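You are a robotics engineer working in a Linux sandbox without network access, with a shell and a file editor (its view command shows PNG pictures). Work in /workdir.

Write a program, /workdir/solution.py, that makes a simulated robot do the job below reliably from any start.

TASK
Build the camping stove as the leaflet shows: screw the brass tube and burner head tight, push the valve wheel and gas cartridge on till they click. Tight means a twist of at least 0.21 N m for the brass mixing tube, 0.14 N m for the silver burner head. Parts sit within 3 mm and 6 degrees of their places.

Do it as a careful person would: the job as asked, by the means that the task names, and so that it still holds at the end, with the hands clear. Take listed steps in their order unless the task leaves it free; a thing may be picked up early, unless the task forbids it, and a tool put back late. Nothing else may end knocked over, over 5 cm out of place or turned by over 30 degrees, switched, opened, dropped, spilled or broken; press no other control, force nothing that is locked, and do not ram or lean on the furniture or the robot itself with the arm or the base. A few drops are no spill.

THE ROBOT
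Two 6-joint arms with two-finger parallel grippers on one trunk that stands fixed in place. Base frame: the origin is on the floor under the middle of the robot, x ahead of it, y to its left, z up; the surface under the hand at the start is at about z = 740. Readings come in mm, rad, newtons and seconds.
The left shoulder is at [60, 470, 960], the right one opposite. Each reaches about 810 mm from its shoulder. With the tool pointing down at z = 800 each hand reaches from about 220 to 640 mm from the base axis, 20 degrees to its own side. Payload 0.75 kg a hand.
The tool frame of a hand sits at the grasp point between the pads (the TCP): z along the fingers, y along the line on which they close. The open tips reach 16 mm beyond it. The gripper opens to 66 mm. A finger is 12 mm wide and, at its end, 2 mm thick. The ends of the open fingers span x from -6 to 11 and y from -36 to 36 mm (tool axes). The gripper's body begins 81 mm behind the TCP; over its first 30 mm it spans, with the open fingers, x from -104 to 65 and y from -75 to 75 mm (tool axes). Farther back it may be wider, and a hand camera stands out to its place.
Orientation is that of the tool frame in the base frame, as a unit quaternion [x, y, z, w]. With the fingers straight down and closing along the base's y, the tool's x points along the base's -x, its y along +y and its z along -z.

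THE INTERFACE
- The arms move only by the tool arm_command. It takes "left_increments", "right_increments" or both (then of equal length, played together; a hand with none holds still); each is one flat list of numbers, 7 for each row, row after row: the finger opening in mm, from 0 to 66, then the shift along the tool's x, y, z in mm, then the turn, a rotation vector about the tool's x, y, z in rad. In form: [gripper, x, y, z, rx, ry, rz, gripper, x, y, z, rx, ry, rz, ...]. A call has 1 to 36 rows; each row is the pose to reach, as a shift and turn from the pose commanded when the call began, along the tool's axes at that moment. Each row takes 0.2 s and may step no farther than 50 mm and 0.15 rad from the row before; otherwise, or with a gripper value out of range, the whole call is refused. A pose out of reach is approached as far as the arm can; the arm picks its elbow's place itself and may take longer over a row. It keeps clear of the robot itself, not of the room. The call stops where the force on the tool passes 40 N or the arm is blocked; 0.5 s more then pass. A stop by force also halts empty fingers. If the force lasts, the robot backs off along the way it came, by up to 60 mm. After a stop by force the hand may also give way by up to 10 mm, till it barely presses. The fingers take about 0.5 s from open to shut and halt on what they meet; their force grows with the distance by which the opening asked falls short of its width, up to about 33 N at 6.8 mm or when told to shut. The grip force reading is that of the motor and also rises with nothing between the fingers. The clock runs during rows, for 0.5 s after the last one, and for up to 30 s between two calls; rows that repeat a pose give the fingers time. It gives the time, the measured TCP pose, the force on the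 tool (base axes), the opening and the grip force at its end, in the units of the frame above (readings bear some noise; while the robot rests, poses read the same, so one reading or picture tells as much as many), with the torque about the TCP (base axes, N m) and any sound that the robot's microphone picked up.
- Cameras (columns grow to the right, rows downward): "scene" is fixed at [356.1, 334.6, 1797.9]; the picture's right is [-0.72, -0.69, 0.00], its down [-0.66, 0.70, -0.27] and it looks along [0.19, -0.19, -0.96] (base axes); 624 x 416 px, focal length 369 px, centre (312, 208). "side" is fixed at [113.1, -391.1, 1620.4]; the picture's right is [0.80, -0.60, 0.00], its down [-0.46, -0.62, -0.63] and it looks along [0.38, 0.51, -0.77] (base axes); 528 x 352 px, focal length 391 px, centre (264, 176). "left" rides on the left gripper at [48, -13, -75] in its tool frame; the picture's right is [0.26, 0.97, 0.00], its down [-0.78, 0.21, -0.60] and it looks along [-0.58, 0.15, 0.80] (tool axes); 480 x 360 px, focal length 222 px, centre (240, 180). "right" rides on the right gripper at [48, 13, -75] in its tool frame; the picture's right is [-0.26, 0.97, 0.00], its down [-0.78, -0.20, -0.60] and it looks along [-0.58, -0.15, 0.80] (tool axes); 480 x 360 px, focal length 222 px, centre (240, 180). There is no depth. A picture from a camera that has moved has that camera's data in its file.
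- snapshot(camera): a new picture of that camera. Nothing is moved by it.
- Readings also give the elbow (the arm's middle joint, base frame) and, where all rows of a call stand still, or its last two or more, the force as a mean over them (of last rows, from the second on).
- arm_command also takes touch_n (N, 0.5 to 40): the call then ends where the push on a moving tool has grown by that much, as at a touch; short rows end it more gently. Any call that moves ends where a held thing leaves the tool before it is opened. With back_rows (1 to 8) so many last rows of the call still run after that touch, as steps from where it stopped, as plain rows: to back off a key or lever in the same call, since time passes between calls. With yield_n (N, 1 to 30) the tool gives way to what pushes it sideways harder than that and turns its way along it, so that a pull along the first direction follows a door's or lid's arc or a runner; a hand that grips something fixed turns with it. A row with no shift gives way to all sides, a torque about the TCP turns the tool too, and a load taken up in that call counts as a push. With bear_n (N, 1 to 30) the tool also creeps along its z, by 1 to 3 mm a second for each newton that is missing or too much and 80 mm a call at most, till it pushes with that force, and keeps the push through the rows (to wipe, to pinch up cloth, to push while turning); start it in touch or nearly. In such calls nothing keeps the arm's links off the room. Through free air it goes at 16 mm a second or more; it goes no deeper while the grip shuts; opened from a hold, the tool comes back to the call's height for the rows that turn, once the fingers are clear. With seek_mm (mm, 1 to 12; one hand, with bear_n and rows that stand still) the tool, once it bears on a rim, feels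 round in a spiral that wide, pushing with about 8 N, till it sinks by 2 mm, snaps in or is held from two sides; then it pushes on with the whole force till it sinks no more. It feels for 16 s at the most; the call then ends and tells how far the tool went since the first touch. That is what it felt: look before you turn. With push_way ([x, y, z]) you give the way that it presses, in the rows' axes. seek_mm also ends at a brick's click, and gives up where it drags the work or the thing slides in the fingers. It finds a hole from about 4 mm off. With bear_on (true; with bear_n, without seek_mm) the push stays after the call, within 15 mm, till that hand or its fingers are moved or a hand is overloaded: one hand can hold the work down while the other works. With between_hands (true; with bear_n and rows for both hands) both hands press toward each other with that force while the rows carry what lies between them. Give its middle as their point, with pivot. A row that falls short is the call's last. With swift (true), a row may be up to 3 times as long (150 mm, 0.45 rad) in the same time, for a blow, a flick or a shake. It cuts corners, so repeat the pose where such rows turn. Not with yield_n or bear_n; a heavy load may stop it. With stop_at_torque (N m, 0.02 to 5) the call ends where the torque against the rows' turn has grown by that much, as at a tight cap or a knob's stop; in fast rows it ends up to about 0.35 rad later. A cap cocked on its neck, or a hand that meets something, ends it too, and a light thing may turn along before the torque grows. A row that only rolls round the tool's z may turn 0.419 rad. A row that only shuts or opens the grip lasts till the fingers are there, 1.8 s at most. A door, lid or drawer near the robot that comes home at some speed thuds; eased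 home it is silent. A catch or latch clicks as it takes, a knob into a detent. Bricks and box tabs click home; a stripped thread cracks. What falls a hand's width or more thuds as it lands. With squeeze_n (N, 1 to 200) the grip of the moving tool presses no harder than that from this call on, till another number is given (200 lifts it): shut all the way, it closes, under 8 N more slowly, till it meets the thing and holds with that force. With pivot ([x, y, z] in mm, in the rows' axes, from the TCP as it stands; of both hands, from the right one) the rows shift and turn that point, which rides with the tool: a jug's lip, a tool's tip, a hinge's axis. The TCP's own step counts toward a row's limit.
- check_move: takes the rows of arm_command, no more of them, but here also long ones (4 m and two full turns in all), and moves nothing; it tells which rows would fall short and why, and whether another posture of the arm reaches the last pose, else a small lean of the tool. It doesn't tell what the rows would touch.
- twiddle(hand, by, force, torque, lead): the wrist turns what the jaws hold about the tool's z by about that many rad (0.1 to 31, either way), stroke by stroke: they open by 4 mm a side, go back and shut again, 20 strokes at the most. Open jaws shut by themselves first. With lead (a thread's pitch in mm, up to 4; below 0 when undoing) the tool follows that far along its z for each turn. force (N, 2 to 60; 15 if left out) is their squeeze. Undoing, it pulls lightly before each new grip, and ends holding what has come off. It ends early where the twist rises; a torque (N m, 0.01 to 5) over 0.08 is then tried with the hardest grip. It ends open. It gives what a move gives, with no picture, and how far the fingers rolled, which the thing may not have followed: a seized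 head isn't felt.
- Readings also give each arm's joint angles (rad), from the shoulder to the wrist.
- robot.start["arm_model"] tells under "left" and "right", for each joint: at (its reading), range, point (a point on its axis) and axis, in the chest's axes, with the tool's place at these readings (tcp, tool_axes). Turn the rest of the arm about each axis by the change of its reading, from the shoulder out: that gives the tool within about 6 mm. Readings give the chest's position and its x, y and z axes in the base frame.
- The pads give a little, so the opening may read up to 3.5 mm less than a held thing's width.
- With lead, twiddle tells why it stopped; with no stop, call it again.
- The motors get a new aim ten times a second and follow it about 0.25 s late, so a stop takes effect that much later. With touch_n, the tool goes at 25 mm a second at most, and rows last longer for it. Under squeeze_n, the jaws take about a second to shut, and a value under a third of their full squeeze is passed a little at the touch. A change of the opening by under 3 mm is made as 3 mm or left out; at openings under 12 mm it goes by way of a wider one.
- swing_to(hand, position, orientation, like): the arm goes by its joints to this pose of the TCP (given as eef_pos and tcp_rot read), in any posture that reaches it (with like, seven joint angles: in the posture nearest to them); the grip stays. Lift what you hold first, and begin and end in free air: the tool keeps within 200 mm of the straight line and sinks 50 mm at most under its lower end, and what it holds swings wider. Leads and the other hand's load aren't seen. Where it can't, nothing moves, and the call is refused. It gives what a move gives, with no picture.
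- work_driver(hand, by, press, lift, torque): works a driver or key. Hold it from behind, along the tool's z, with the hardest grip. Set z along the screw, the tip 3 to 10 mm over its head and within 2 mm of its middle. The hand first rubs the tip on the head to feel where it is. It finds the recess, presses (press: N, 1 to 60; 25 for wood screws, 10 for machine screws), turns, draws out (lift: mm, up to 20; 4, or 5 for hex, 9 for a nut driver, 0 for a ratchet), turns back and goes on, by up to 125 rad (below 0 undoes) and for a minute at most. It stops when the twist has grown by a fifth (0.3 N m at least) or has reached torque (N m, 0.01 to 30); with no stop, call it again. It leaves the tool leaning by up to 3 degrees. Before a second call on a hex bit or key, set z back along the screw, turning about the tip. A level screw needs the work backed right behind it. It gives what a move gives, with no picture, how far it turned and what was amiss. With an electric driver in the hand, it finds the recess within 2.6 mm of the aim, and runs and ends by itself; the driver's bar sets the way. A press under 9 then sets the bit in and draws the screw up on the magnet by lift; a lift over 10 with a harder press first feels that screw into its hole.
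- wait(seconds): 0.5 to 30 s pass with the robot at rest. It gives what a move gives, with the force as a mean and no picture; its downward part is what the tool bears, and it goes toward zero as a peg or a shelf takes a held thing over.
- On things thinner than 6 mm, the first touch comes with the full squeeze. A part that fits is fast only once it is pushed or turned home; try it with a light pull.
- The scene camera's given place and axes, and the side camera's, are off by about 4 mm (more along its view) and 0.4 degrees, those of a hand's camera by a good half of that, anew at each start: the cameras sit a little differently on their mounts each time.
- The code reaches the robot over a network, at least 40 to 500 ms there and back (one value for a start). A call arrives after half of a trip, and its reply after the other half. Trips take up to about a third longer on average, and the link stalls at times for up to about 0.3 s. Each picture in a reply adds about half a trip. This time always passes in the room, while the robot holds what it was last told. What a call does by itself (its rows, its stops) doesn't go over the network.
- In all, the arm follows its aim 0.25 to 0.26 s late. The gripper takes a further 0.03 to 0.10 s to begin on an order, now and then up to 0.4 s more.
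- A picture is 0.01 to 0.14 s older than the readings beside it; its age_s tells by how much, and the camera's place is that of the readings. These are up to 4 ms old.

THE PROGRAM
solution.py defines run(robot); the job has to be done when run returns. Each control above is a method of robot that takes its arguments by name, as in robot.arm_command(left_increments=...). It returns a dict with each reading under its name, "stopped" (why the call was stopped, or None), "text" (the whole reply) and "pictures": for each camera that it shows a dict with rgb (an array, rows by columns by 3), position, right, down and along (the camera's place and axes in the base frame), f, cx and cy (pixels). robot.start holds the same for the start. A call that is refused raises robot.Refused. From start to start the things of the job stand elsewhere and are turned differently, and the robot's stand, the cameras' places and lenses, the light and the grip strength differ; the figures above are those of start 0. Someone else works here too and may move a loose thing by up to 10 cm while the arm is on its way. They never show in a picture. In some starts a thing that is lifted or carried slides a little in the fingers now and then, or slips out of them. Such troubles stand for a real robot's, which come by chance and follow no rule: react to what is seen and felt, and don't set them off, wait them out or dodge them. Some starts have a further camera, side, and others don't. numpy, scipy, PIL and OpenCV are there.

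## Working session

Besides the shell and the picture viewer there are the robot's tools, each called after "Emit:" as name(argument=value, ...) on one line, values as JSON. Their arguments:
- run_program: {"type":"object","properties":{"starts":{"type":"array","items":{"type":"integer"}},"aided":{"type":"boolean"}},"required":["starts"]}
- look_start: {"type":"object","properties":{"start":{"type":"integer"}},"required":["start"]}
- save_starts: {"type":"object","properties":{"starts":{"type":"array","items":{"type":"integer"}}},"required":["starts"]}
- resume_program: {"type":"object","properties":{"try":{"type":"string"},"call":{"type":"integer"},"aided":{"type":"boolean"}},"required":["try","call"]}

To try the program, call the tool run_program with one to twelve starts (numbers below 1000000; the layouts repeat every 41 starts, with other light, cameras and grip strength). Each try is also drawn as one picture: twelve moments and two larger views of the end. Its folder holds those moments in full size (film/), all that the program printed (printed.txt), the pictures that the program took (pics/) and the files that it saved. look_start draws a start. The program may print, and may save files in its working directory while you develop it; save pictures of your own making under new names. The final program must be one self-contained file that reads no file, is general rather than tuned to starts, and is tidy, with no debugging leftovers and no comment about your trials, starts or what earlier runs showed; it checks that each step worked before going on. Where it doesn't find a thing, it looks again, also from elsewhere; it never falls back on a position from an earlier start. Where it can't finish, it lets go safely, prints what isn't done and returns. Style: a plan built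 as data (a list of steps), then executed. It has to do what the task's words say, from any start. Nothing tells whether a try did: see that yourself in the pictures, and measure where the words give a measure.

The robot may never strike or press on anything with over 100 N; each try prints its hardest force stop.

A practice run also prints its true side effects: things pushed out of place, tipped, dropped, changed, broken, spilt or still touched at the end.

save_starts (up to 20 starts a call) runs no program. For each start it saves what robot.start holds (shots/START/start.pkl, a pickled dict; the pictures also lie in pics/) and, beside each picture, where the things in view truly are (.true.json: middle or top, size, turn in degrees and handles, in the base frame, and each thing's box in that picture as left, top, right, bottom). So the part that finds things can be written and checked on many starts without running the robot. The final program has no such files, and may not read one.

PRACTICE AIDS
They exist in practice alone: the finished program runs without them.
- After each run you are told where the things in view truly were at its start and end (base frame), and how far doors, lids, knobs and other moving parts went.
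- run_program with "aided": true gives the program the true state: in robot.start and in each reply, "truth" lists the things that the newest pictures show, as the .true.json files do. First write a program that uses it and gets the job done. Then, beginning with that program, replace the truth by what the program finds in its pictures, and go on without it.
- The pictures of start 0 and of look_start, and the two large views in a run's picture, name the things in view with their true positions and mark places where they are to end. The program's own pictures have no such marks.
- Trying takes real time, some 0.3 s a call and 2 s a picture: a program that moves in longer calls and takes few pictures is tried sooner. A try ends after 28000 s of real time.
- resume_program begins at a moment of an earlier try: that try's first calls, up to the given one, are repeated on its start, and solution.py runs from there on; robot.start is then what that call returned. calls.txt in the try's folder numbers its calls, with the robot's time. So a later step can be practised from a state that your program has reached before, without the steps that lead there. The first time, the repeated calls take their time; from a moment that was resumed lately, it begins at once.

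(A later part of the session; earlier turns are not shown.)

```bash
cd /workdir; cat src/f_bench.py src/g_grasp.py
```

```text
# ---------------------------------------------------------------- the bench
class Trouble(Exception):
    """Something went wrong that calls for another attempt."""


def spread(x, y, z, rx, ry, rz):
    """Covariance of a pose from its standard deviations (mm and degrees)."""
    return np.diag([x, y, z, rx * DEG, ry * DEG, rz * DEG]) ** 2


def carried(cov, T):
    """A pose covariance in the axes of a frame that has the pose T in the former one."""
    R, (x, y, z) = T[:3, :3], T[:3, 3]
    A = block_diag(R.T, R.T)
    A[:3, 3:] = -R.T @ np.array([[0, -z, y], [z, 0, -x], [-y, x, 0]])
    return A @ cov @ A.T


class Thing:
    """A thing with its pose on what bears it: the board, another thing, or a hand."""

    def __init__(self, name, shape, T, cov=None, landmark=False):
        self.name, self.shape, self.landmark = name, shape, landmark
        self.bearer, self.rest = None, T
        self.cov = spread(0.1, 0.1, 0.1, 0.1, 0.1, 0.1) if cov is None else cov

    @property
    def T(self):
        if self.bearer is None:
            return self.rest
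        return (self.bearer.tool() if isinstance(self.bearer, Arm) else self.bearer.T) @ self.rest

    def within(self, other):
        """Whether this is the other thing or is borne by it."""
        return self is other or isinstance(self.bearer, Thing) and self.bearer.within(other)

    def lay(self, bearer, cov, T=None):
        T = self.T if T is None else T
        self.bearer, self.rest, self.cov = bearer, np.eye(4), cov
        self.rest = inv(self.T) @ T


class Bench:
    """What is known of the things, and the means to look at them and to keep clear of them."""

    def __init__(self, robot):
        self.robot = robot
        self.arms = self.left, self.right = Arm(robot, "left"), Arm(robot, "right")
        self.things = {}
        self.add("table", TABLE, np.eye(4))
        self.add("leaflet", LEAFLET, np.eye(4))
        self.add("board", BOARD, np.eye(4), landmark=True)
        self.add("body", BODY, np.eye(4), landmark=True)
        self.add("cartridge", CARTRIDGE, shift(115, -141.9, 32.5) @ turn(EX, np.pi / 2))
        for k, T in enumerate(PETAL_RACKS):
            self.add(f"petal {k + 1}", PETAL, T @ turn(EX, 2.16 * DEG), landmark=True)
        for k, T in enumerate(ARM_RACKS):
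            self.add(f"pot arm {k + 1}", POT_ARM, T @ turn(EX, 2.4 * DEG), landmark=True)

    def add(self, name, *args, **options):
        self.things[name] = Thing(name, *args, **options)

    def other(self, arm):
        return self.left if arm is self.right else self.right

    # Looking.
    def screens(self, arm, without):
        back = inv(arm.camera())
        screens = [(shape(round(float(a.reading("finger_gap")))), back @ a.tool(), 1.5)
                   for shape, a in ((finger_shape, arm), (hand_shape, self.other(arm)))]
        for thing in self.things.values():
            if thing not in without and thing.shape not in (TABLE, LEAFLET):
                doubt = np.sqrt(np.trace(thing.cov[:3, :3]))
                screens.append((thing.shape, back @ thing.T, -0.15 if doubt < 1 else min(doubt, 4)))
        return screens

    def look(self, arm):
        """Takes a picture with the hand's camera and learns from the landmarks where the hand is."""
        picture = Picture(self.robot.snapshot(camera=arm.side)["pictures"][arm.side])
        arm.q = arm.chain.solve(picture.given @ inv(arm.mount), arm.q)
        landmarks = [thing for thing in self.things.values() if thing.landmark]
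        shape = Shape(2.5)
        for thing in landmarks:
            shape.add(thing.shape, thing.T)
        J = arm.expect()
        blur = carried(spread(0.1, 0.1, 0.2, 0.04, 0.04, 0.04), inv(arm.camera()))
        fit = Fit(picture, shape, inv(arm.camera()), J @ arm.cov @ J.T + blur, self.screens(arm, landmarks))
        fit.search(1200).refine()
        picture.located = fit.support > 0.5 and fit.count > 40 and fit.surprise < 6
        if picture.located:
            arm.learn(fit, J)
        TRACE("look", arm, fit)
        return picture

    def fit(self, arm, picture, thing, T=None, cov=None):
        """Fits a thing, with all that it bears, to the hand's picture, near where it is expected."""
        T, cov = thing.T if T is None else T, thing.cov if cov is None else cov
        parts = [part for part in self.things.values() if part.within(thing)]
        shape = Shape(thing.shape.step)
        for part in parts:
            shape.add(part.shape, inv(thing.T) @ part.T)
        fit = Fit(picture, shape, inv(arm.camera()) @ T, cov, self.screens(arm, parts))
        return fit.search().refine()

    def measure(self, arm, picture, thing, doubt=0, least=0.55):
        """Corrects a thing's pose from the hand's picture; tells whether it was there."""
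        fit = self.fit(arm, picture, thing, cov=thing.cov + doubt)
        TRACE(thing.name, arm, fit)
        if fit.support < least or fit.count < 15:
            return False
        thing.rest, thing.cov = thing.rest @ nudge(fit.x), fit.cov
        return True

    # Keeping clear.
    def clearance(self, arm, q, opening=None, load=None, ignore=(), limit=30.0):
        """The least distance from the arm, and from a load (shape, pose in the tool), to other things."""
        T = arm.tool(q)
        bodies = [(hand_shape(round(arm.opening if opening is None else opening)), T)]
        if load:
            bodies.append((load[0], T @ load[1]))
        others = [(thing.shape, thing.T) for thing in self.things.values()
                  if thing not in ignore and thing.bearer is not arm]
        other = self.other(arm)
        if other not in ignore:
            others.append((hand_shape(round(other.opening)), other.tool()))
        frames = [inv(arm.board) @ F for F in arm.chain.frames(q)]
        links = np.linspace(frames[2][:3, 3], frames[4][:3, 3], 16)
        for shape, S in others:
            for body, B in bodies:
                limit = apart(body, B, shape, S, limit)
            limit = min(limit, shape.distance(put(inv(S), links), limit + 32) - 32)
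        return limit

    def clear(self, arm, a, b, margin):
        """Whether the straight way between two postures keeps the margin, or gains it from its ends."""
        load = arm.held and (arm.held.shape, arm.held.rest)
        length = np.abs(b - a) @ [650, 650, 500, 250, 250, 110]
        ends = [self.clearance(arm, q, load=load, limit=margin) for q in (a, b)]
        done = 0.0
        while done < length:
            wanted = min(margin, ends[0] - 2 + 0.05 * done, ends[1] - 2 + 0.05 * (length - done))
            room = self.clearance(arm, a + (b - a) * done / length, load=load, limit=margin + 60)
            if room < wanted:
                return False
            done += max(12, 1.5 * (room - wanted))
        return True

    def route(self, arm, goal, margin=20):
        """A way through free air to a posture: straight, or by way of raised postures."""
        lifts = [np.array([0, -k * share, k * (share - 1), 0, k, 0]) for k in (0.12, 0.3, 0.5) for share in (1, 1.6)]
        ways = [[]] + [[arm.q + lift, goal + lift] for lift in lifts]
        rng = np.random.default_rng(2)
        for _ in range(60):
            lift = lifts[rng.integers(6)] + rng.normal(0, [0.1, 0.15, 0.2, 0.2, 0.3, 0.2])
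            ways.append([arm.q + lift, goal + lift])
        for way in ways:
            stops = [arm.q, *[q.clip(arm.chain.low + 0.1, arm.chain.high - 0.1) for q in way], goal]
            upright = all(q[4] > 0.12 and q[2] > 0.4 for q in way)
            if upright and all(self.clear(arm, a, b, margin) for a, b in zip(stops, stops[1:])):
                return stops[1:]
        raise Trouble(f"no free way for the {arm.side} hand")

    def travel(self, arm, goal):
        stopped = arm.follow(self.route(arm, goal))
        if stopped:
            raise Trouble(f"the {arm.side} hand was stopped: {stopped}")

    def viewpoint(self, arm, point, heading, tilt, distance, row=100):
        """The posture in which the camera sees a point from that far, or None."""
        R = rot(EZ * heading) @ rot(EY * -tilt) @ np.diag([-1.0, 1.0, -1.0])
        offset = put(arm.seat(), unit([0, (row - 180) / 222, 1]) * distance)
        q = arm.solve(pose(np.asarray(point) - R @ offset, R))
        load = arm.held and (arm.held.shape, arm.held.rest)
        return q if q is not None and self.clearance(arm, q, load=load) > 15 else None


# ---------------------------------------------------------------- choosing hands and grasps
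DOWN = pose(R=np.diag([-1.0, 1.0, -1.0]))
LIFT = np.array([0, 0, 22.0])
LYING = spread(1.0, 1.0, 0.2, 0.2, 0.2, 1.0)
RACKED = carried(spread(0.5, 0.3, 0.2, 4, 0.5, 1.0), shift(z=-4))


def pinch(tip, tilt, heading=0.0):
    """The tool's pose with the middle of the finger ends at tip, leaning about its closing line."""
    return pose(tip) @ turn(EZ, heading) @ turn(EY, tilt) @ DOWN @ shift(-3, 0, -16)


class Sort:
    """How a sort of part is held: grasps as (tool pose in the part, cost), and its symmetries."""

    def __init__(self, width, opening, room, grasps, turns, doubt=LYING):
        self.width, self.opening, self.room, self.doubt = width, opening, room, doubt
        self.flat = width < 6
        self.grasps = sorted(grasps, key=lambda grasp: grasp[1])
        self.turns = [turn(EZ, 2 * np.pi * k / turns) for k in range(turns)]


def round_grasps(middle, least, headings=(0.0,)):
    """Grasps across an upright round part: the pads at height middle, the ends above least."""
    grasps = []
    for tilt in np.arange(-50, 51, 10) * DEG:
        height = max(middle - 8 * np.cos(tilt), least + 6 * abs(np.sin(tilt)))
        for heading in headings:
            tip = rot(EZ * heading) @ [-5 * np.sin(tilt), 0, height]
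            grasps.append((pinch(tip, tilt, heading), 6 * tilt ** 2))
    return grasps


def plate_grasps(points, tilts):
    """Grasps of a plate by its faces, with the pads at these (x, z, cost)."""
    return [(pinch((x - 6 * np.sin(tilt), 0, z - 6 * np.cos(tilt)), tilt), cost + 1.5 * tilt ** 2)
            for x, z, cost in points for tilt in np.array(tilts) * DEG]


def cartridge_grasps():
    """Grasps across the cartridge; the tool lies at right angles to it or leans along it."""
    return [(shift(z=z) @ turn(EY, np.pi / 2 + tilt) @ shift(z=-beyond) @ pinch((0, 0, 0), 0),
             ((z - 100) / 25) ** 2 + 2 * tilt ** 2 + (14 - beyond) / 4)
            for z in (100, 120, 140) for tilt in np.arange(-45, 46, 15) * DEG for beyond in (14, 8)]


SORTS = {
    DISH: Sort(54.1, 66, 3, round_grasps(9, 5.6, (0.0, np.pi)), 3),
    TUBE: Sort(19.6, 40, 4, round_grasps(15, 5), 24),
    HEAD: Sort(42.2, 60, 1.5, round_grasps(6, 2.4), 24),
    WHEEL: Sort(25, 42, 2.5, round_grasps(11, 3.5), 24),
    POT_ARM: Sort(3, 22, 6, [(turn(EZ, flip) @ G, cost) for flip in (0, np.pi) for G, cost in
                          plate_grasps([(0, 48, 0), (0, 61, 0.5)], range(-80, 81, 10))], 1, RACKED),
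    PETAL: Sort(2, 20, 6, plate_grasps([(0, 38, 0), (0, 48, 0.5), (14, 40, 1), (-14, 40, 1)], range(-90, 91, 10)), 2, RACKED),
    CARTRIDGE: Sort(65, 66, 4, cartridge_grasps(), 36, spread(1, 1, 2, 0.5, 0.5, 0.01)),
}


class Way:
    """How a hand holds a part at some place: which of its like turns, the grasp and the posture."""

    def __init__(self, arm, place, turn, grasp, cost, q):
        self.arm, self.turn, self.grasp, self.cost, self.q = arm, turn, grasp, cost, q
        self.T = place @ turn


def cheapest(plans):
    """The best of some plans (cost, way, way)."""
    return min(plans, key=lambda plan: plan[0], default=(np.inf, None, None))


class Planner:
    """Finds the hands, grasps and postures in which a part can be taken, passed on and set down."""

    def __init__(self, bench):
        self.bench = bench

    def strain(self, arm, q):
        """The cost of a posture: it grows toward the ends of the arm's reach and of its joints."""
        if q is None:
            return np.inf
        stretch = arm.chain.stretch(arm.chain.tool(q))
        room = np.minimum(q - arm.chain.low, arm.chain.high - q)[[1, 3, 4, 5]].min()
        return (max(0, stretch - 575) / 15) ** 2 + (max(0, 0.5 - room) / 0.3) ** 2 \
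            + (max(0, 0.5 - abs(q[4])) / 0.3) ** 2 + 0.03 * q[5] ** 2 + 0.2 * q[3] ** 2

    def way(self, arm, thing, place, turns, grasp, out, back=45):
        """The easiest way to hold a part at a place, in one of these turns, or None.

        out is the shift (board axes) that takes the part clear; the open hand leaves backward.
        """
        sort, bench = SORTS[thing.shape], self.bench
        other = bench.other(arm)
        ignore = (thing,) if other.held is thing and np.allclose(place, thing.T) else (thing, other)
        postures = [(S, arm.solve(place @ S @ grasp)) for S in turns]
        ways = [Way(arm, place, S, grasp, self.strain(arm, q), q) for S, q in postures if q is not None]
        best = None
        for way in sorted(ways, key=lambda way: way.cost):
            if best and way.cost >= best.cost:
                break
            tool = way.T @ grasp
            stops = [(tool @ shift(z=-far), sort.opening) for far in range(0, back + 1, 15)]
            stops += [(pose(out * share) @ tool, sort.width) for share in (1, 0.5) if out.any()]
            room = sort.room
            for T, opening in stops:
                q = arm.solve(T, way.q)
                inside = q is not None and np.abs(q - way.q).max() < 0.7
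                room = bench.clearance(arm, q, opening, ignore=ignore, limit=room) if inside else 0
                if room < 1:
                    break
            else:
                way.cost += 4 * (1 - room / sort.room) ** 2
                best = way if not best or way.cost < best.cost else best
        return best

    def options(self, thing, place, out, arms=None):
        """For each hand and grasp the easiest way to hold a part at a place."""
        sort, ways = SORTS[thing.shape], {}
        for arm in arms or self.bench.arms:
            for k, (grasp, cost) in enumerate(sort.grasps):
                way = self.way(arm, thing, place, sort.turns, grasp, out)
                if way:
                    way.cost += cost / 2
                    ways[arm, k] = way
        return ways

    def direct(self, takes, sets):
        """The best plan to take and set down with the same hand and grasp."""
        return cheapest((takes[key].cost + sets[key].cost, takes[key], sets[key]) for key in takes if key in sets)

    def halt(self, thing, takes, sets):
        """The best plan to stand a part on a free spot of the board, for the other hand to take it from."""
        bench, size = self.bench, np.abs(thing.shape.skin[:, 0]).max()
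        others = [other for other in bench.things.values() if other is not thing and other.shape is not TABLE]
        spots = [shift(x, y) for x in np.arange(size - 155, 155 - size, 15) for y in range(-400, 120, 15)]
        spots.sort(key=lambda T: max(np.linalg.norm((arm.board @ T)[:3, 3] - arm.chain.shoulder) for arm in bench.arms))
        free = (T for T in spots if all(apart(thing.shape, T @ shift(z=12 * (other.shape is BOARD)), other.shape,
                                              other.T, 18) >= (11 if other.shape is BOARD else 18) for other in others))
        plans = []
        for k, T in enumerate(itertools.islice(free, 0, 18, 3)):
            there = self.options(thing, T @ turn(EZ, k * 20 * DEG), LIFT)
            cost, take, set_down = self.direct(takes, there)
            plans.append((cost + self.direct(there, sets)[0], take, set_down))
        return cheapest(plans)

    def meeting(self, thing, takes, sets):
        """The best plan to hold a part out in the air, for the other hand to take it from."""
        sort = SORTS[thing.shape]
        hand, plans = hand_shape(sort.opening), []
        pairs = sorted(((a, b) for a in takes.values() for b in sets.values() if a.arm is not b.arm),
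                       key=lambda pair: pair[0].cost + pair[1].cost)
        roomy = ((a, b, S) for a, b in pairs for S in sort.turns
                 if all(apart(hand, a.grasp @ shift(z=-one), hand, S @ b.grasp @ shift(z=-two), 6) >= 6
                        for one, two in ((0, 0), (0, 20), (20, 0))))
        for a, b, S in itertools.islice(roomy, 12):
            places = [inv(a.arm.board) @ shift(370, 0, 950) @ turn(EZ, heading * DEG) @ turn(EY, tilt * DEG)
                      for heading in range(0, 360, 20) for tilt in range(-60, 61, 20)]
            for T in places:
                q = a.arm.solve(T @ a.grasp)
                cost = self.strain(a.arm, q) + self.strain(b.arm, b.arm.solve(T @ S @ b.grasp))
                for arm, tool in ((a.arm, T @ a.grasp), (b.arm, T @ S @ b.grasp)):
                    cost += 3 * max(0, tool[2, 2] + 0.4) + 3 * max(0, tool[1, 2] * np.sign(arm.chain.shoulder[1]) + 0.3)
                plans.append((a.cost + b.cost + cost, a, Way(a.arm, T, np.eye(4), a.grasp, cost, q)))
        return cheapest(plans)

    def stroke(self, thing):
        """The best plan to turn a round part: (cost, way at the start of a stroke, angle of the stroke)."""
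        sort, plans = SORTS[thing.shape], []
        place, step = pose(thing.T[:3, 3]), 2 * np.pi / len(sort.turns)
        for arm, (grasp, cost) in itertools.product(self.bench.arms, sort.grasps):
            if cheapest(plans)[0] < cost + 2:
                continue
            ways = [self.way(arm, thing, place, [S], grasp, np.zeros(3), back=15) for S in sort.turns]
            for first, way in enumerate(ways):
                run = [way]
                while way and len(run) < 12:
                    after = ways[first - len(run)]
                    if not after or np.abs(after.q - run[-1].q).max() > 0.6:
                        break
                    run.append(after)
                    angle = step * (len(run) - 1)
                    plans.append((cost + 6 / angle + max(way.cost for way in run), run[0], angle))
        return cheapest(plans)
```

```bash
cd /workdir; cat src/h_skill.py src/i_plan.py src/x_dev.py src/e13.py src/e12.py
```

```text
# ---------------------------------------------------------------- skills
PADS = np.array([3.0, 0, 13])
PASSED = spread(1.2, 1.2, 1.2, 0.7, 1, 0.7)
NESTED = spread(0.7, 0.7, 0.4, 0.15, 0.15, 0.5)
FIRM = spread(0.1, 0.1, 0.1, 0.1, 0.1, 0.1)


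STRAIGHT = [("depth", 6, 0), ("depth", 9, 0), ("force", 7, 0)]
TURNING = [("depth", 6, 0), ("depth", 9, -0.12), ("depth", 10, 0.12), ("depth", 10, 0), ("force", 14, 0)]
LEVEL = [("depth", 3, 0), ("force", 3, 0), ("force", 6, 0), ("force", 9, 0)]


class Seat:
    """Where a part belongs on its bearer. It meets the rim that high (mm along z), and is inside below that.

    coaxing lists the moves that lead it over the rim: to a depth (with a turn), or with a force.
    """

    def __init__(self, bearer, rest, rim, inside, coaxing):
        self.bearer, self.rest, self.rim, self.inside, self.coaxing = bearer, rest, rim, inside, coaxing
        self.lift = LIFT * (1 - self.T[2, 2])

    @property
    def T(self):
        return self.bearer.T @ self.rest


class Worker:
    """Takes parts, carries them and sets them down."""

    def __init__(self, bench):
        self.bench, self.robot, self.things = bench, bench.robot, bench.things
        self.planner = Planner(bench)

    def park(self, arm):
        """Takes a hand up and out to its own side."""
        side = 1 if arm is self.bench.left else -1
        goal = arm.chain.solve(shift(370, side * 400, 1040) @ DOWN)
        if np.abs(goal - arm.q).max() > 0.1:
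            self.bench.travel(arm, goal)

    def calibrate(self, arm):
        """Looks at the stove and the racks from several sides, to learn how the readings err."""
        bench = self.bench
        self.park(bench.other(arm))
        toward = inv(arm.board)[:3, :3] @ (arm.board[:3, 3] - arm.chain.shoulder)
        bearing = np.arctan2(toward[1], toward[0])
        seen = 0
        for heading, distance in ((0, 340), (1.0, 300), (-1.0, 290), (0, 230), (1.9, 260), (-1.9, 260), (-0.5, 200)):
            point = (0, 50 if arm is bench.left else -30, 20)
            views = (bench.viewpoint(arm, point, bearing + heading * share, tilt, distance + more)
                     for more in (0, 60) for share in (1, 0.7, 0.4) for tilt in np.arange(0.1, 1.2, 0.2))
            q = next((q for q in views if q is not None), None)
            if q is not None:
                bench.travel(arm, q)
                seen += bench.look(arm).located
        if seen < 3:
            raise Trouble(f"the {arm.side} hand doesn't recognise the stove")

    def hover(self, arm, T, near=None):
        q = arm.solve(T, near)
        if q is None:
            raise Trouble(f"the {arm.side} hand can't reach that far")
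        self.bench.travel(arm, q)

    # Taking and setting down.
    def pick(self, thing, way):
        """Takes a part in the planned way: from where it stands, or from the other hand."""
        arm, bench, sort = way.arm, self.bench, SORTS[thing.shape]
        giver = thing.bearer if isinstance(thing.bearer, Arm) else None
        thing.rest, thing.cov, thing.landmark = thing.rest @ way.turn, carried(thing.cov, way.turn), False
        if not giver:
            self.park(bench.other(arm))
        arm.opening = sort.opening
        self.hover(arm, thing.T @ way.grasp @ shift(z=-45), way.q)
        for back in (20, 8, 0):
            picture = bench.look(arm)
            if not sort.flat:
                there = bench.measure(arm, picture, thing, sort.doubt, least=0.45)
            elif back == 20:
                # A plate shows only its edge here; the fingers will set it straight.
                fit = bench.fit(arm, picture, thing, cov=PASSED if giver else RACKED)
                TRACE(thing.name, arm, fit)
                there = fit.support > 0.4
            if not there:
                raise Trouble(f"the {thing.name} isn't where it was")
            arm.glide(thing.T @ way.grasp @ shift(z=-back), pace=0.5)
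        arm.settle(thing.T @ way.grasp)
        width = arm.grip(0)
        NOTE("pick", arm.side, thing.name, "gap", width, "off", gap(thing.T @ way.grasp, arm.tool()) * [1, 1, 1, 57, 57, 57])
        if not sort.width - 4.5 < width < sort.width + 2:
            raise Trouble(f"the fingers shut to {width:.0f} mm on the {thing.name}")
        self.take(arm, thing)
        if giver:
            self.withdraw(giver, sort.opening)
            self.park(giver)
        else:
            arm.glide(pose(LIFT) @ arm.tool(), pace=0.4, free=False)

    def take(self, arm, thing):
        """Notes that the hand holds a part, which the fingers have centred and set straight."""
        rest = inv(arm.tool()) @ thing.T
        held = put(inv(rest), PADS) * [SORTS[thing.shape].flat, 0, 1]
        at = put(rest, held) * [1, 0, 1]
        rest = pose(R=rot(np.cross(rest[:3, 1] * np.sign(rest[1, 1]), EY))) @ rest
        rest[:3, 3] += at - put(rest, held)
        thing.bearer, thing.rest, arm.held = arm, rest, thing
        thing.cov = self.in_hand(thing, 0.6, 0.8)

    def in_hand(self, thing, slide, swing):
        """The doubt about a held part that may slide (mm) and swing (degrees) between the pads."""
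        return carried(spread(slide, 0.2, slide, 0.3, swing, 0.3), pose(-PADS) @ thing.rest)

    def withdraw(self, arm, opening):
        """Opens the hand and backs it away."""
        arm.held = None
        arm.relax()
        arm.grip(opening)
        arm.glide(arm.tool() @ shift(z=-45), partly=True, pace=0.5, free=False)

    def let_go(self, arm, bearer, cov, T=None):
        thing = arm.held
        thing.lay(bearer, cov, T)
        self.withdraw(arm, SORTS[thing.shape].opening)

    def set_down(self, way):
        """Stands the held part on the board."""
        arm, thing = way.arm, way.arm.held
        self.hover(arm, pose(LIFT) @ way.T @ inv(thing.rest), way.q)
        self.check_hold(arm, self.bench.look(arm))
        arm.glide(shift(z=5) @ way.T @ inv(thing.rest), pace=0.5)
        for depth in (3, 6, 9):
            arm.glide(shift(z=-depth) @ way.T @ inv(thing.rest), pace=0.25, free=False)
            if thing.T[2, 3] > 2 - depth:
                break
        NOTE("set down", thing.name, gap(way.T, thing.T))
        self.let_go(arm, None, spread(2, 2, 0.2, 0.2, 0.2, 2), pose(thing.T[:3, 3] * [1, 1, 0], way.T[:3, :3]))

    def fetch(self, thing, seat):
        """Gets a part into a hand that can bring it to its seat; gives the way to hold it there."""
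        planner, flat = self.planner, SORTS[thing.shape].flat
        sets = planner.options(thing, seat.T, seat.T[:3, 2] * (seat.rim + 8) + seat.lift)
        for patience in (3, np.inf):
            giver = thing.bearer if isinstance(thing.bearer, Arm) else None
            takes = planner.options(thing, thing.T, LIFT * (not giver), giver and [self.bench.other(giver)])
            if not takes or not sets:
                break
            cost, take, way = planner.direct(takes, sets)
            if cost > patience + sum(min(way.cost for way in ways.values()) for ways in (takes, sets)):
                relay, first, stop = (planner.meeting if flat else planner.halt)(thing, takes, sets)
                NOTE("relay", relay, "direct", cost)
                if relay + 1 < cost:
                    self.pick(thing, first)
                    if flat:
                        self.hover(stop.arm, stop.T @ inv(thing.rest), stop.q)
                        self.check_hold(stop.arm, self.bench.look(stop.arm))
                    else:
                        self.set_down(stop)
                    continue
            if take:
                NOTE("direct", cost, "stretch", way.arm.chain.stretch(way.arm.chain.tool(way.q)), "tilt", np.arccos(-way.grasp[2, 2]) / DEG)
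                self.pick(thing, take)
                return way
        raise Trouble(f"no hand can bring the {thing.name} to its place")

    def check_hold(self, arm, picture):
        """Sees how the held part sits in the fingers."""
        thing = arm.held
        TRACE("tight", arm, self.bench.fit(arm, picture, thing))
        self.bench.measure(arm, picture, thing, self.in_hand(thing, 1.0, 2.5), least=0.35)

    # Fitting parts together.
    def sight(self, arm, seat):
        """Looks where the stove is; gives the picture."""
        bench = self.bench
        picture = bench.look(arm)
        bench.measure(arm, picture, self.things["body"], NESTED, least=0.4)
        if seat.bearer.shape is DISH:
            bench.measure(arm, picture, seat.bearer, spread(0.2, 0.2, 0.1, 0.1, 0.1, 0.5), least=0.4)
        return picture

    def toward(self, arm, seat, aim, height, angle=0.0, **options):
        """Brings the held part to a spot beside its seat's axis; gives where it is then."""
        thing = arm.held
        arm.glide(seat.T @ shift(*aim, height) @ turn(EZ, angle) @ inv(thing.rest), partly=True, **options)
        NOTE("  toward", aim, height, "->", gap(seat.T, thing.T) * [1, 1, 1, 57, 57, 57], arm.reading("wrist_force"))
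        return gap(seat.T, thing.T)[:3]

    def push(self, arm, seat, force, extra=(0, 0, 0)):
        """Pushes the held part along its seat's axis with a force; gives where it is then."""
        thing = arm.held
        at = gap(seat.T, thing.T)
        q = arm.solve(seat.T @ shift(*at[:2] / 2, at[2] - 1) @ inv(thing.rest), arm.q)
        arm.bear(arm.q if q is None else q, extra - force * seat.T[:3, 2], thing.rest[:3, 3])
        NOTE("  push", force, "->", gap(seat.T, thing.T) * [1, 1, 1, 57, 57, 57], arm.reading("wrist_force"))
        return gap(seat.T, thing.T)[:3]

    def insert(self, way, seat):
        """Leads the held part into its seat. Where it stands on the rim, the next likeliest spot is tried."""
        arm, thing = way.arm, way.arm.held
        seat.rest = seat.rest @ way.turn
        spots = np.mgrid[-4:4.1:0.25, -4:4.1:0.25].reshape(2, -1).T
        odds, aim = (1 + (spots ** 2).sum(1) / 1.5) ** -2, np.zeros(2)
        self.hover(arm, pose(seat.lift) @ seat.T @ shift(z=seat.rim + 16) @ inv(thing.rest), way.q)
        for _ in range(10):
            self.check_hold(arm, self.sight(arm, seat))
            self.toward(arm, seat, aim, seat.rim + 8, pace=0.4)
            self.toward(arm, seat, aim, seat.rim + 4, pace=0.3)
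            self.check_hold(arm, self.sight(arm, seat))
            arm.settle(seat.T @ shift(*aim, seat.rim + 3), thing.rest, slack=(0.5, 0.5, 1.5))
            for kind, amount, angle in seat.coaxing:
                if kind == "depth":
                    at = self.toward(arm, seat, aim, seat.rim - amount, angle, pace=0.2, free=False)
                else:
                    at = self.push(arm, seat, amount)
                if at[2] < seat.inside:
                    return
            odds = odds * (1 - 0.8 * np.exp(-(((spots - at[:2]) ** 2).sum(1) / 1.5) ** 2))
            aim = spots[cv2.GaussianBlur(odds.reshape(33, 33), (0, 0), 3).argmax()]
            arm.relax()
            self.toward(arm, seat, aim, seat.rim + 14, pace=0.4, free=False)
        raise Trouble(f"the {thing.name} doesn't go into its seat")

    def swing(self, arm, axis, tool, start, end, **options):
        """Takes the tool round the z axis of a frame, between two angles from its pose tool."""
        q, path = arm.q, []
        for angle in np.linspace(start, end, int(abs(end - start) / 0.05) + 2)[1:]:
            q = arm.solve(axis @ turn(EZ, angle) @ inv(axis) @ tool, q)
            if q is None:
                break
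            path.append(q)
        if path:
            arm.follow(path, **options)

    def twist(self, arm):
        """The twist that the hand puts on an upright part: the torque on its last joint, less the friction."""
        along = arm.chain.tool(arm.q)[:3, 2]
        torques = [arm.reading("moment") @ along]
        while abs(torques[0]) > 0.15 and len(torques) < 4:
            arm.note(self.robot.wait(seconds=0.5))
            torques.append(arm.reading("moment") @ along)
        return (np.mean(torques) * np.sign(along[2]) - 0.04) / abs(along[2])

    def screw(self, thing, seat, goal):
        """Turns a part that stands on its thread, stroke by stroke, till the twist is goal; gives the most that it was."""
        sort, bench = SORTS[thing.shape], self.bench
        _, way, span = self.planner.stroke(thing)
        if way is None:
            raise Trouble(f"no hand can turn the {thing.name}")
        arm, most, spent = way.arm, 0.0, 0.0
        NOTE("stroke", arm.side, span, "tilt", np.arccos(-way.grasp[2, 2]) / DEG, way.q)
        self.park(bench.other(arm))
        arm.opening = sort.opening
        self.hover(arm, way.T @ way.grasp @ shift(z=-15), way.q)
        for _ in range(int(45 / span)):
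            if not bench.measure(arm, self.sight(arm, seat), thing, spread(0.2, 0.2, 1, 0.3, 0.3, 0.01), least=0.4):
                raise Trouble(f"the {thing.name} isn't on its thread")
            height, axis = gap(seat.T, thing.T)[2], pose(thing.T[:3, 3])
            tool = axis @ way.turn @ way.grasp
            arm.glide(tool, pace=0.4)
            arm.settle(tool)
            arm.grip(0)
            angle = twist = 0.0
            while angle < span and most < goal:
                step = min(1.0 if height > 3 else 0.15 if twist > 0.09 else 0.35, span - angle + 1e-6)
                self.swing(arm, axis, shift(z=-3 if height > 1.5 else -1) @ tool, -angle, -angle - step, pace=0.6, free=False)
                angle, twist = angle + step, self.twist(arm)
                NOTE("   turn", angle, "h", height, "twist", twist, "lag", (arm.aim - arm.q - arm.lag[:, 0])[5] * 1e3, gap(axis @ turn(EZ, -angle) @ inv(axis) @ tool, arm.tool())[:3], arm.reading("wrist_force"))
                if height < 2.5:
                    most, spent = max(most, twist), spent + step * (twist > 0.12)
            arm.relax()
            arm.grip(sort.opening)
            tell(bench, thing.name)
            if most >= goal or spent > 3:
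                break
            self.swing(arm, axis, shift(z=1) @ tool, -angle, 0)
        self.withdraw(arm, sort.opening)
        return most

    def thumb(self, thing, way):
        """Pushes on top of the wheel with shut fingers; tells whether it snapped home.

        The stove gives way till its gas socket rests on the board, and is eased back afterward.
        """
        arm, body = way.arm, self.things["body"]
        R = (way.T @ way.grasp)[:3, :3]
        tip = np.array([3.2 - np.clip(30 * R[2, 0], -5.7, 5.7), 0, 17])

        def touch(lean, depth, **options):
            hinge = body.T @ shift(0, -50, 4)
            top = put(hinge @ turn(EX, lean) @ inv(hinge) @ thing.T, (0, 0, 16.85 - depth))
            arm.glide(pose(top - R @ tip, R), **options)
            return pose(top - R @ tip, R)

        touch(0, -25, pace=0.5)
        self.bench.measure(arm, self.bench.look(arm), thing, spread(0.5, 0.5, 1, 0.5, 0.5, 0.01), least=0.4)
        arm.grip(0)
        arm.settle(touch(0, -5, pace=0.4))
        for lean in (0, 3, 6, 9):
            touch(lean * DEG, 2, pace=0.2, free=False)
        q, arm.heard = arm.q, ""
        for force in range(12, 37, 3):
            stopped = arm.bear(q, rot(EX * 5 * DEG) @ -EZ * force, tip)
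            NOTE("  thumb", force, gap(arm.tool(q), arm.tool())[:3], arm.reading("wrist_force"))
            if stopped or "snap" in arm.heard:
                break
        arm.relax()
        for lean in (6, 3, 0):
            touch(lean * DEG, -1, pace=0.2, free=False)
        touch(0, -30, pace=0.5, free=False)
        return "snap" in arm.heard


# ---------------------------------------------------------------- the job
class Builder(Worker):
    """The ways in which a part that has been led into its seat is brought home."""

    def lay_in(self, way, seat):
        arm, thing = way.arm, way.arm.held
        self.push(arm, seat, 5)
        self.let_go(arm, seat.bearer, SORTS[thing.shape].doubt, seat.T)
        self.bench.measure(arm, self.sight(arm, seat), thing)
        NOTE("seated", gap(seat.T, thing.T) * [1, 1, 1, 57, 57, 57])

    def screw_on(self, way, seat, thread, twist):
        arm, thing = way.arm, way.arm.held
        self.push(arm, seat, 5)
        self.let_go(arm, seat.bearer, spread(0.3, 0.3, 1, 0.3, 0.3, 0.01), seat.T @ shift(z=thread))
        NOTE("most", self.screw(thing, seat, twist))
        thing.lay(seat.bearer, FIRM, seat.T)

    def click_on(self, way, seat):
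        arm, thing = way.arm, way.arm.held
        self.toward(arm, seat, (0, 0), -1, pace=0.2, free=False)
        self.let_go(arm, seat.bearer, FIRM, seat.T)
        NOTE("snapped", self.thumb(thing, way))

    def plug_in(self, way, seat):
        arm = way.arm
        arm.heard = ""
        for force in range(8, 37, 2):
            self.push(arm, seat, force, -EZ * (2 + force / 6))
            tell(self.bench, "cartridge", "body")
            if "snap" in arm.heard or arm.reply["stopped"]:
                break
        self.let_go(arm, seat.bearer, FIRM, seat.T)


# Each step: the part, what bears it, its seat (pose, rim, inside, coaxing), and how it is brought home.
PLAN = [
    ("dish", "body", (shift(z=38.44) @ turn(EZ, np.pi / 2), 10.8, 2.5, STRAIGHT), Builder.lay_in, {}),
    ("tube", "body", (shift(z=50.44), 12.3, 6.5, TURNING), Builder.screw_on, dict(thread=3.7, twist=0.26)),
    ("head", "body", (shift(z=76.4), 9, 6.9, TURNING), Builder.screw_on, dict(thread=5.5, twist=0.28)),
    ("wheel", "body", (shift(0, -94.1, 52.6), 9.9, 6, TURNING), Builder.click_on, {}),
    *[(f"pot arm {k + 1}", "dish", (ARM_MOUTHS[j] @ shift(z=-11), 11, 4, STRAIGHT), Builder.lay_in, {})
      for k, j in enumerate((2, 0, 1))],
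    *[(f"petal {k + 1}", "dish", (PETAL_MOUTHS[j] @ shift(z=-10), 10, 3.5, STRAIGHT), Builder.lay_in, {})
      for k, j in enumerate((3, 2, 1, 0, 4, 5))],
    ("cartridge", "body", (shift(0, -112.6, 33) @ turn(EX, np.pi / 2), 8.4, 5.5, LEVEL), Builder.plug_in, {}),
]


import pickle, time
LOG=[]; VERB=[1]
np.set_printoptions(precision=2,suppress=True,linewidth=170)
def TRACE(tag,arm,fit):
    if VERB[0]: print(f'  {arm.side[0]} {tag} n{fit.count} sup{fit.support:.2f} z{fit.surprise:.1f}',np.r_[fit.x[:3],fit.x[3:]/DEG] if tag!='look' else (lambda g:np.r_[g[:3],g[3:]/DEG])(gap(inv(fit.start),inv(fit.T))))
    p=fit.picture
    if not hasattr(p,'rec'):
        p.rec=dict(rgb=p.rgb,f=p.f,side=arm.side,fits=[],tag=TAG[0],q=arm.q,gap=float(arm.reading('finger_gap')),t=arm.reply['time_s'],truth=arm.reply.get('truth')); LOG.append(p.rec)
    B=BENCH[0]
    p.rec.update(cam=arm.camera(),tool=arm.tool(),otool=B.other(arm).tool(),ogap=float(B.other(arm).reading('finger_gap')),things={n:t.T for n,t in B.things.items()},error=arm.error)
    p.rec['fits'].append((tag,fit.T,fit.linear(*fit.visible())[0].astype(np.float32) if fit.count>0 else np.zeros((0,2)),fit.support))
TAG=['']; BENCH=[None]
def truthof(r):
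    T={}
    for t in r['truth']: T.setdefault(t['name'].split()[-1],[]).append(t)
    return T
def aided(robot):
    B=Bench(robot); BENCH[0]=B
    T=truthof(robot.start); c=T['board'][0]['centre']; board=shift(c[0],c[1]+60,755); B.true=board
    for a in B.arms: a.board=board@shift(3,-2,1)
    for n,s in(('dish',DISH),('tube',TUBE),('head',HEAD),('wheel',WHEEL)):
        t=T[n][0]; B.add(n,s,inv(board)@shift(*t['centre'][:2],755)@turn(EZ,(t['yaw']+180)*DEG),spread(3,3,.3,.2,.2,3 if n=='dish' else .01))
    return B
def tell(B,*names):
    T=truthof(B.robot.snapshot(camera='scene'))
    for n in names:
        for t in T.get(n,[]): print('   truth',n,np.array(t['centre'])-B.true[:3,3],'yaw',t['yaw'],'tilt',t['tilt'],np.array(t['foot_top_z'])-755)
def save(): pickle.dump(LOG,open('log.pkl','wb'))
def view(B,arm,tag,point,heading,tilt,dist,things=(),row=100):
    q=B.viewpoint(arm,point,heading,tilt,dist,row)
    if q is None: print('no view',tag,heading,tilt); return
    try: B.travel(arm,q)
    except Trouble as e: print(tag,e); return
    TAG[0]=tag; p=B.look(arm)
    for t in things: B.measure(arm,p,B.things[t],spread(1,1,.1,.1,.1,.01 if t!='dish' else 1))
    return p
class Counted:
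    def __init__(s,r): s._r=r; s.n=0; s.start=r.start; s.Refused=r.Refused
    def __getattr__(s,k):
        f=getattr(s._r,k)
        def g(*a,**kw):
            out=f(*a,**kw); s.n+=1
            o=[l for l in out.get('text','').split('\n') if not l.startswith(('left_','right_','chest','time')) and 'joints allow' not in l and l.strip()] if k!='snapshot' else []
            ks=[x for x in out if not x.startswith(('left_','right_','chest','time','stopped','text','pictures','truth','taken')) and 'joints allow' not in x]
            if o or ks: print(f'  !! call {s.n} {k} t={out.get("time_s")}',o,{x:out[x] for x in ks})
            return out
        return g
def run(robot):
    try: main(Counted(robot))
    finally: save()
def _ids(): return {k:v for k,v in globals().items() if isinstance(v,(Shape,type))}
def checkpoint(W,name,*more):
    ids={id(v):k for k,v in _ids().items()}; ids[id(W.robot)]='ROBOT'
    class P(pickle.Pickler):
        def persistent_id(s,o): return ids.get(id(o))
    P(open(f'ck_{name}.pkl','wb')).dump((W,W.robot.n,*more)); print('CHECKPOINT',name,'call',W.robot.n)
def resume(robot,run,name):
    import glob
    ids=_ids(); ids['ROBOT']=robot
    class U(pickle.Unpickler):
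        def persistent_load(s,k): return ids[k]
    W,n,*more=U(open(glob.glob(f'/workdir/runs/{run}*/ck_{name}.pkl')[0],'rb')).load(); robot.n=n; BENCH[0]=W.bench
    return (W,*more) if more else W
def NOTE(*a): print(f'[{max(x.reply["time_s"] for x in BENCH[0].arms):.0f}]',*[np.round(x,2) if isinstance(x,float) else x for x in a])
def odd(arm): return [l for l in arm.reply['text'].split('\n') if not l.startswith(('left_','right_','chest','time')) and 'joints allow' not in l]
MOVES=[]
_follow=Arm.follow
def _logged(s,path,*a,**k):
    q0,a0,lag=s.q,s.aim,s.lag.copy(); r=_follow(s,path,*a,**k)
    MOVES.append(dict(side=s.side,q0=q0,a0=a0,goal=path[-1],aim=s.aim,q=s.q,way=s.way.copy(),lag=lag,free=k.get('free',True),t=s.reply['time_s'],F=s.reading('wrist_force'),M=s.reading('moment'),J=s.chain.jacobian(s.q),tq=s.chain.torques(s.q),tag=TAG[0]))
    return r
Arm.follow=_logged
def save(): pickle.dump(LOG,open('log.pkl','wb')); pickle.dump(MOVES,open('moves.pkl','wb'))
def steps(W,first=0,last=99):
    T=W.things
    for name,bearer,seat,finish,options in PLAN[first:last]:
        TAG[0]=name; NOTE('STEP',name); S=Seat(T[bearer],*seat); way=W.fetch(T[name],S); W.insert(way,S); finish(W,way,S,**options)
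        checkpoint(W,name.replace(' ',''))
def main(robot):
    B=aided(robot); L,R=B.arms; W=Builder(B); T=B.things; VERB[0]=0
    W.calibrate(R); W.calibrate(L)
    for x in T.values(): x.landmark=x.name=='board'
    for k,X in enumerate(PETAL_RACKS): T[f'petal {k+1}'].rest=X
    for k,X in enumerate(ARM_RACKS): T[f'pot arm {k+1}'].rest=X
    checkpoint(W,'cal'); steps(W)
    tell(B,'petal','arm','cartridge','body')
def steps(W,first=0,last=99):
    T=W.things
    for name,bearer,seat,finish,options in PLAN[first:last]:
        TAG[0]=name; NOTE('STEP',name); S=Seat(T[bearer],*seat); way=W.fetch(T[name],S); W.insert(way,S); finish(W,way,S,**options)
        checkpoint(W,name.replace(' ',''))
def main(robot):
    W=resume(robot,'024','arm3'); W.__class__=Builder; B=W.bench; T=B.things; VERB[0]=1; arm=B.left; TAG[0]='drag'
    G=ARM_RACKS[2]@pinch((0,0,2.5),0,-np.pi/2)
    if arm.solve(G) is None or abs(arm.solve(G)[5])>1.7: G=ARM_RACKS[2]@pinch((0,0,2.5),0,np.pi/2)
    arm.opening=46; W.hover(arm,G@shift(z=-45)); B.look(arm); arm.glide(G@shift(z=-12),pace=.5); B.look(arm); arm.glide(G,pace=.4); arm.settle(G); print('gap',arm.grip(0))
    for a in (1,2,3,4,5,6,7,8,9,10):
        c=shift(0,-230); goal=c@turn(EZ,a*DEG)@inv(c)@G
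        st=arm.glide(goal,pace=.25,free=False); NOTE(a,gap(goal,arm.tool())*[1,1,1,57,57,57],arm.reading('wrist_force'),arm.reading('finger_gap')); tell(B,'board','body')
        if st: break
    W.withdraw(arm,46); tell(B,'board','body','arm')
```

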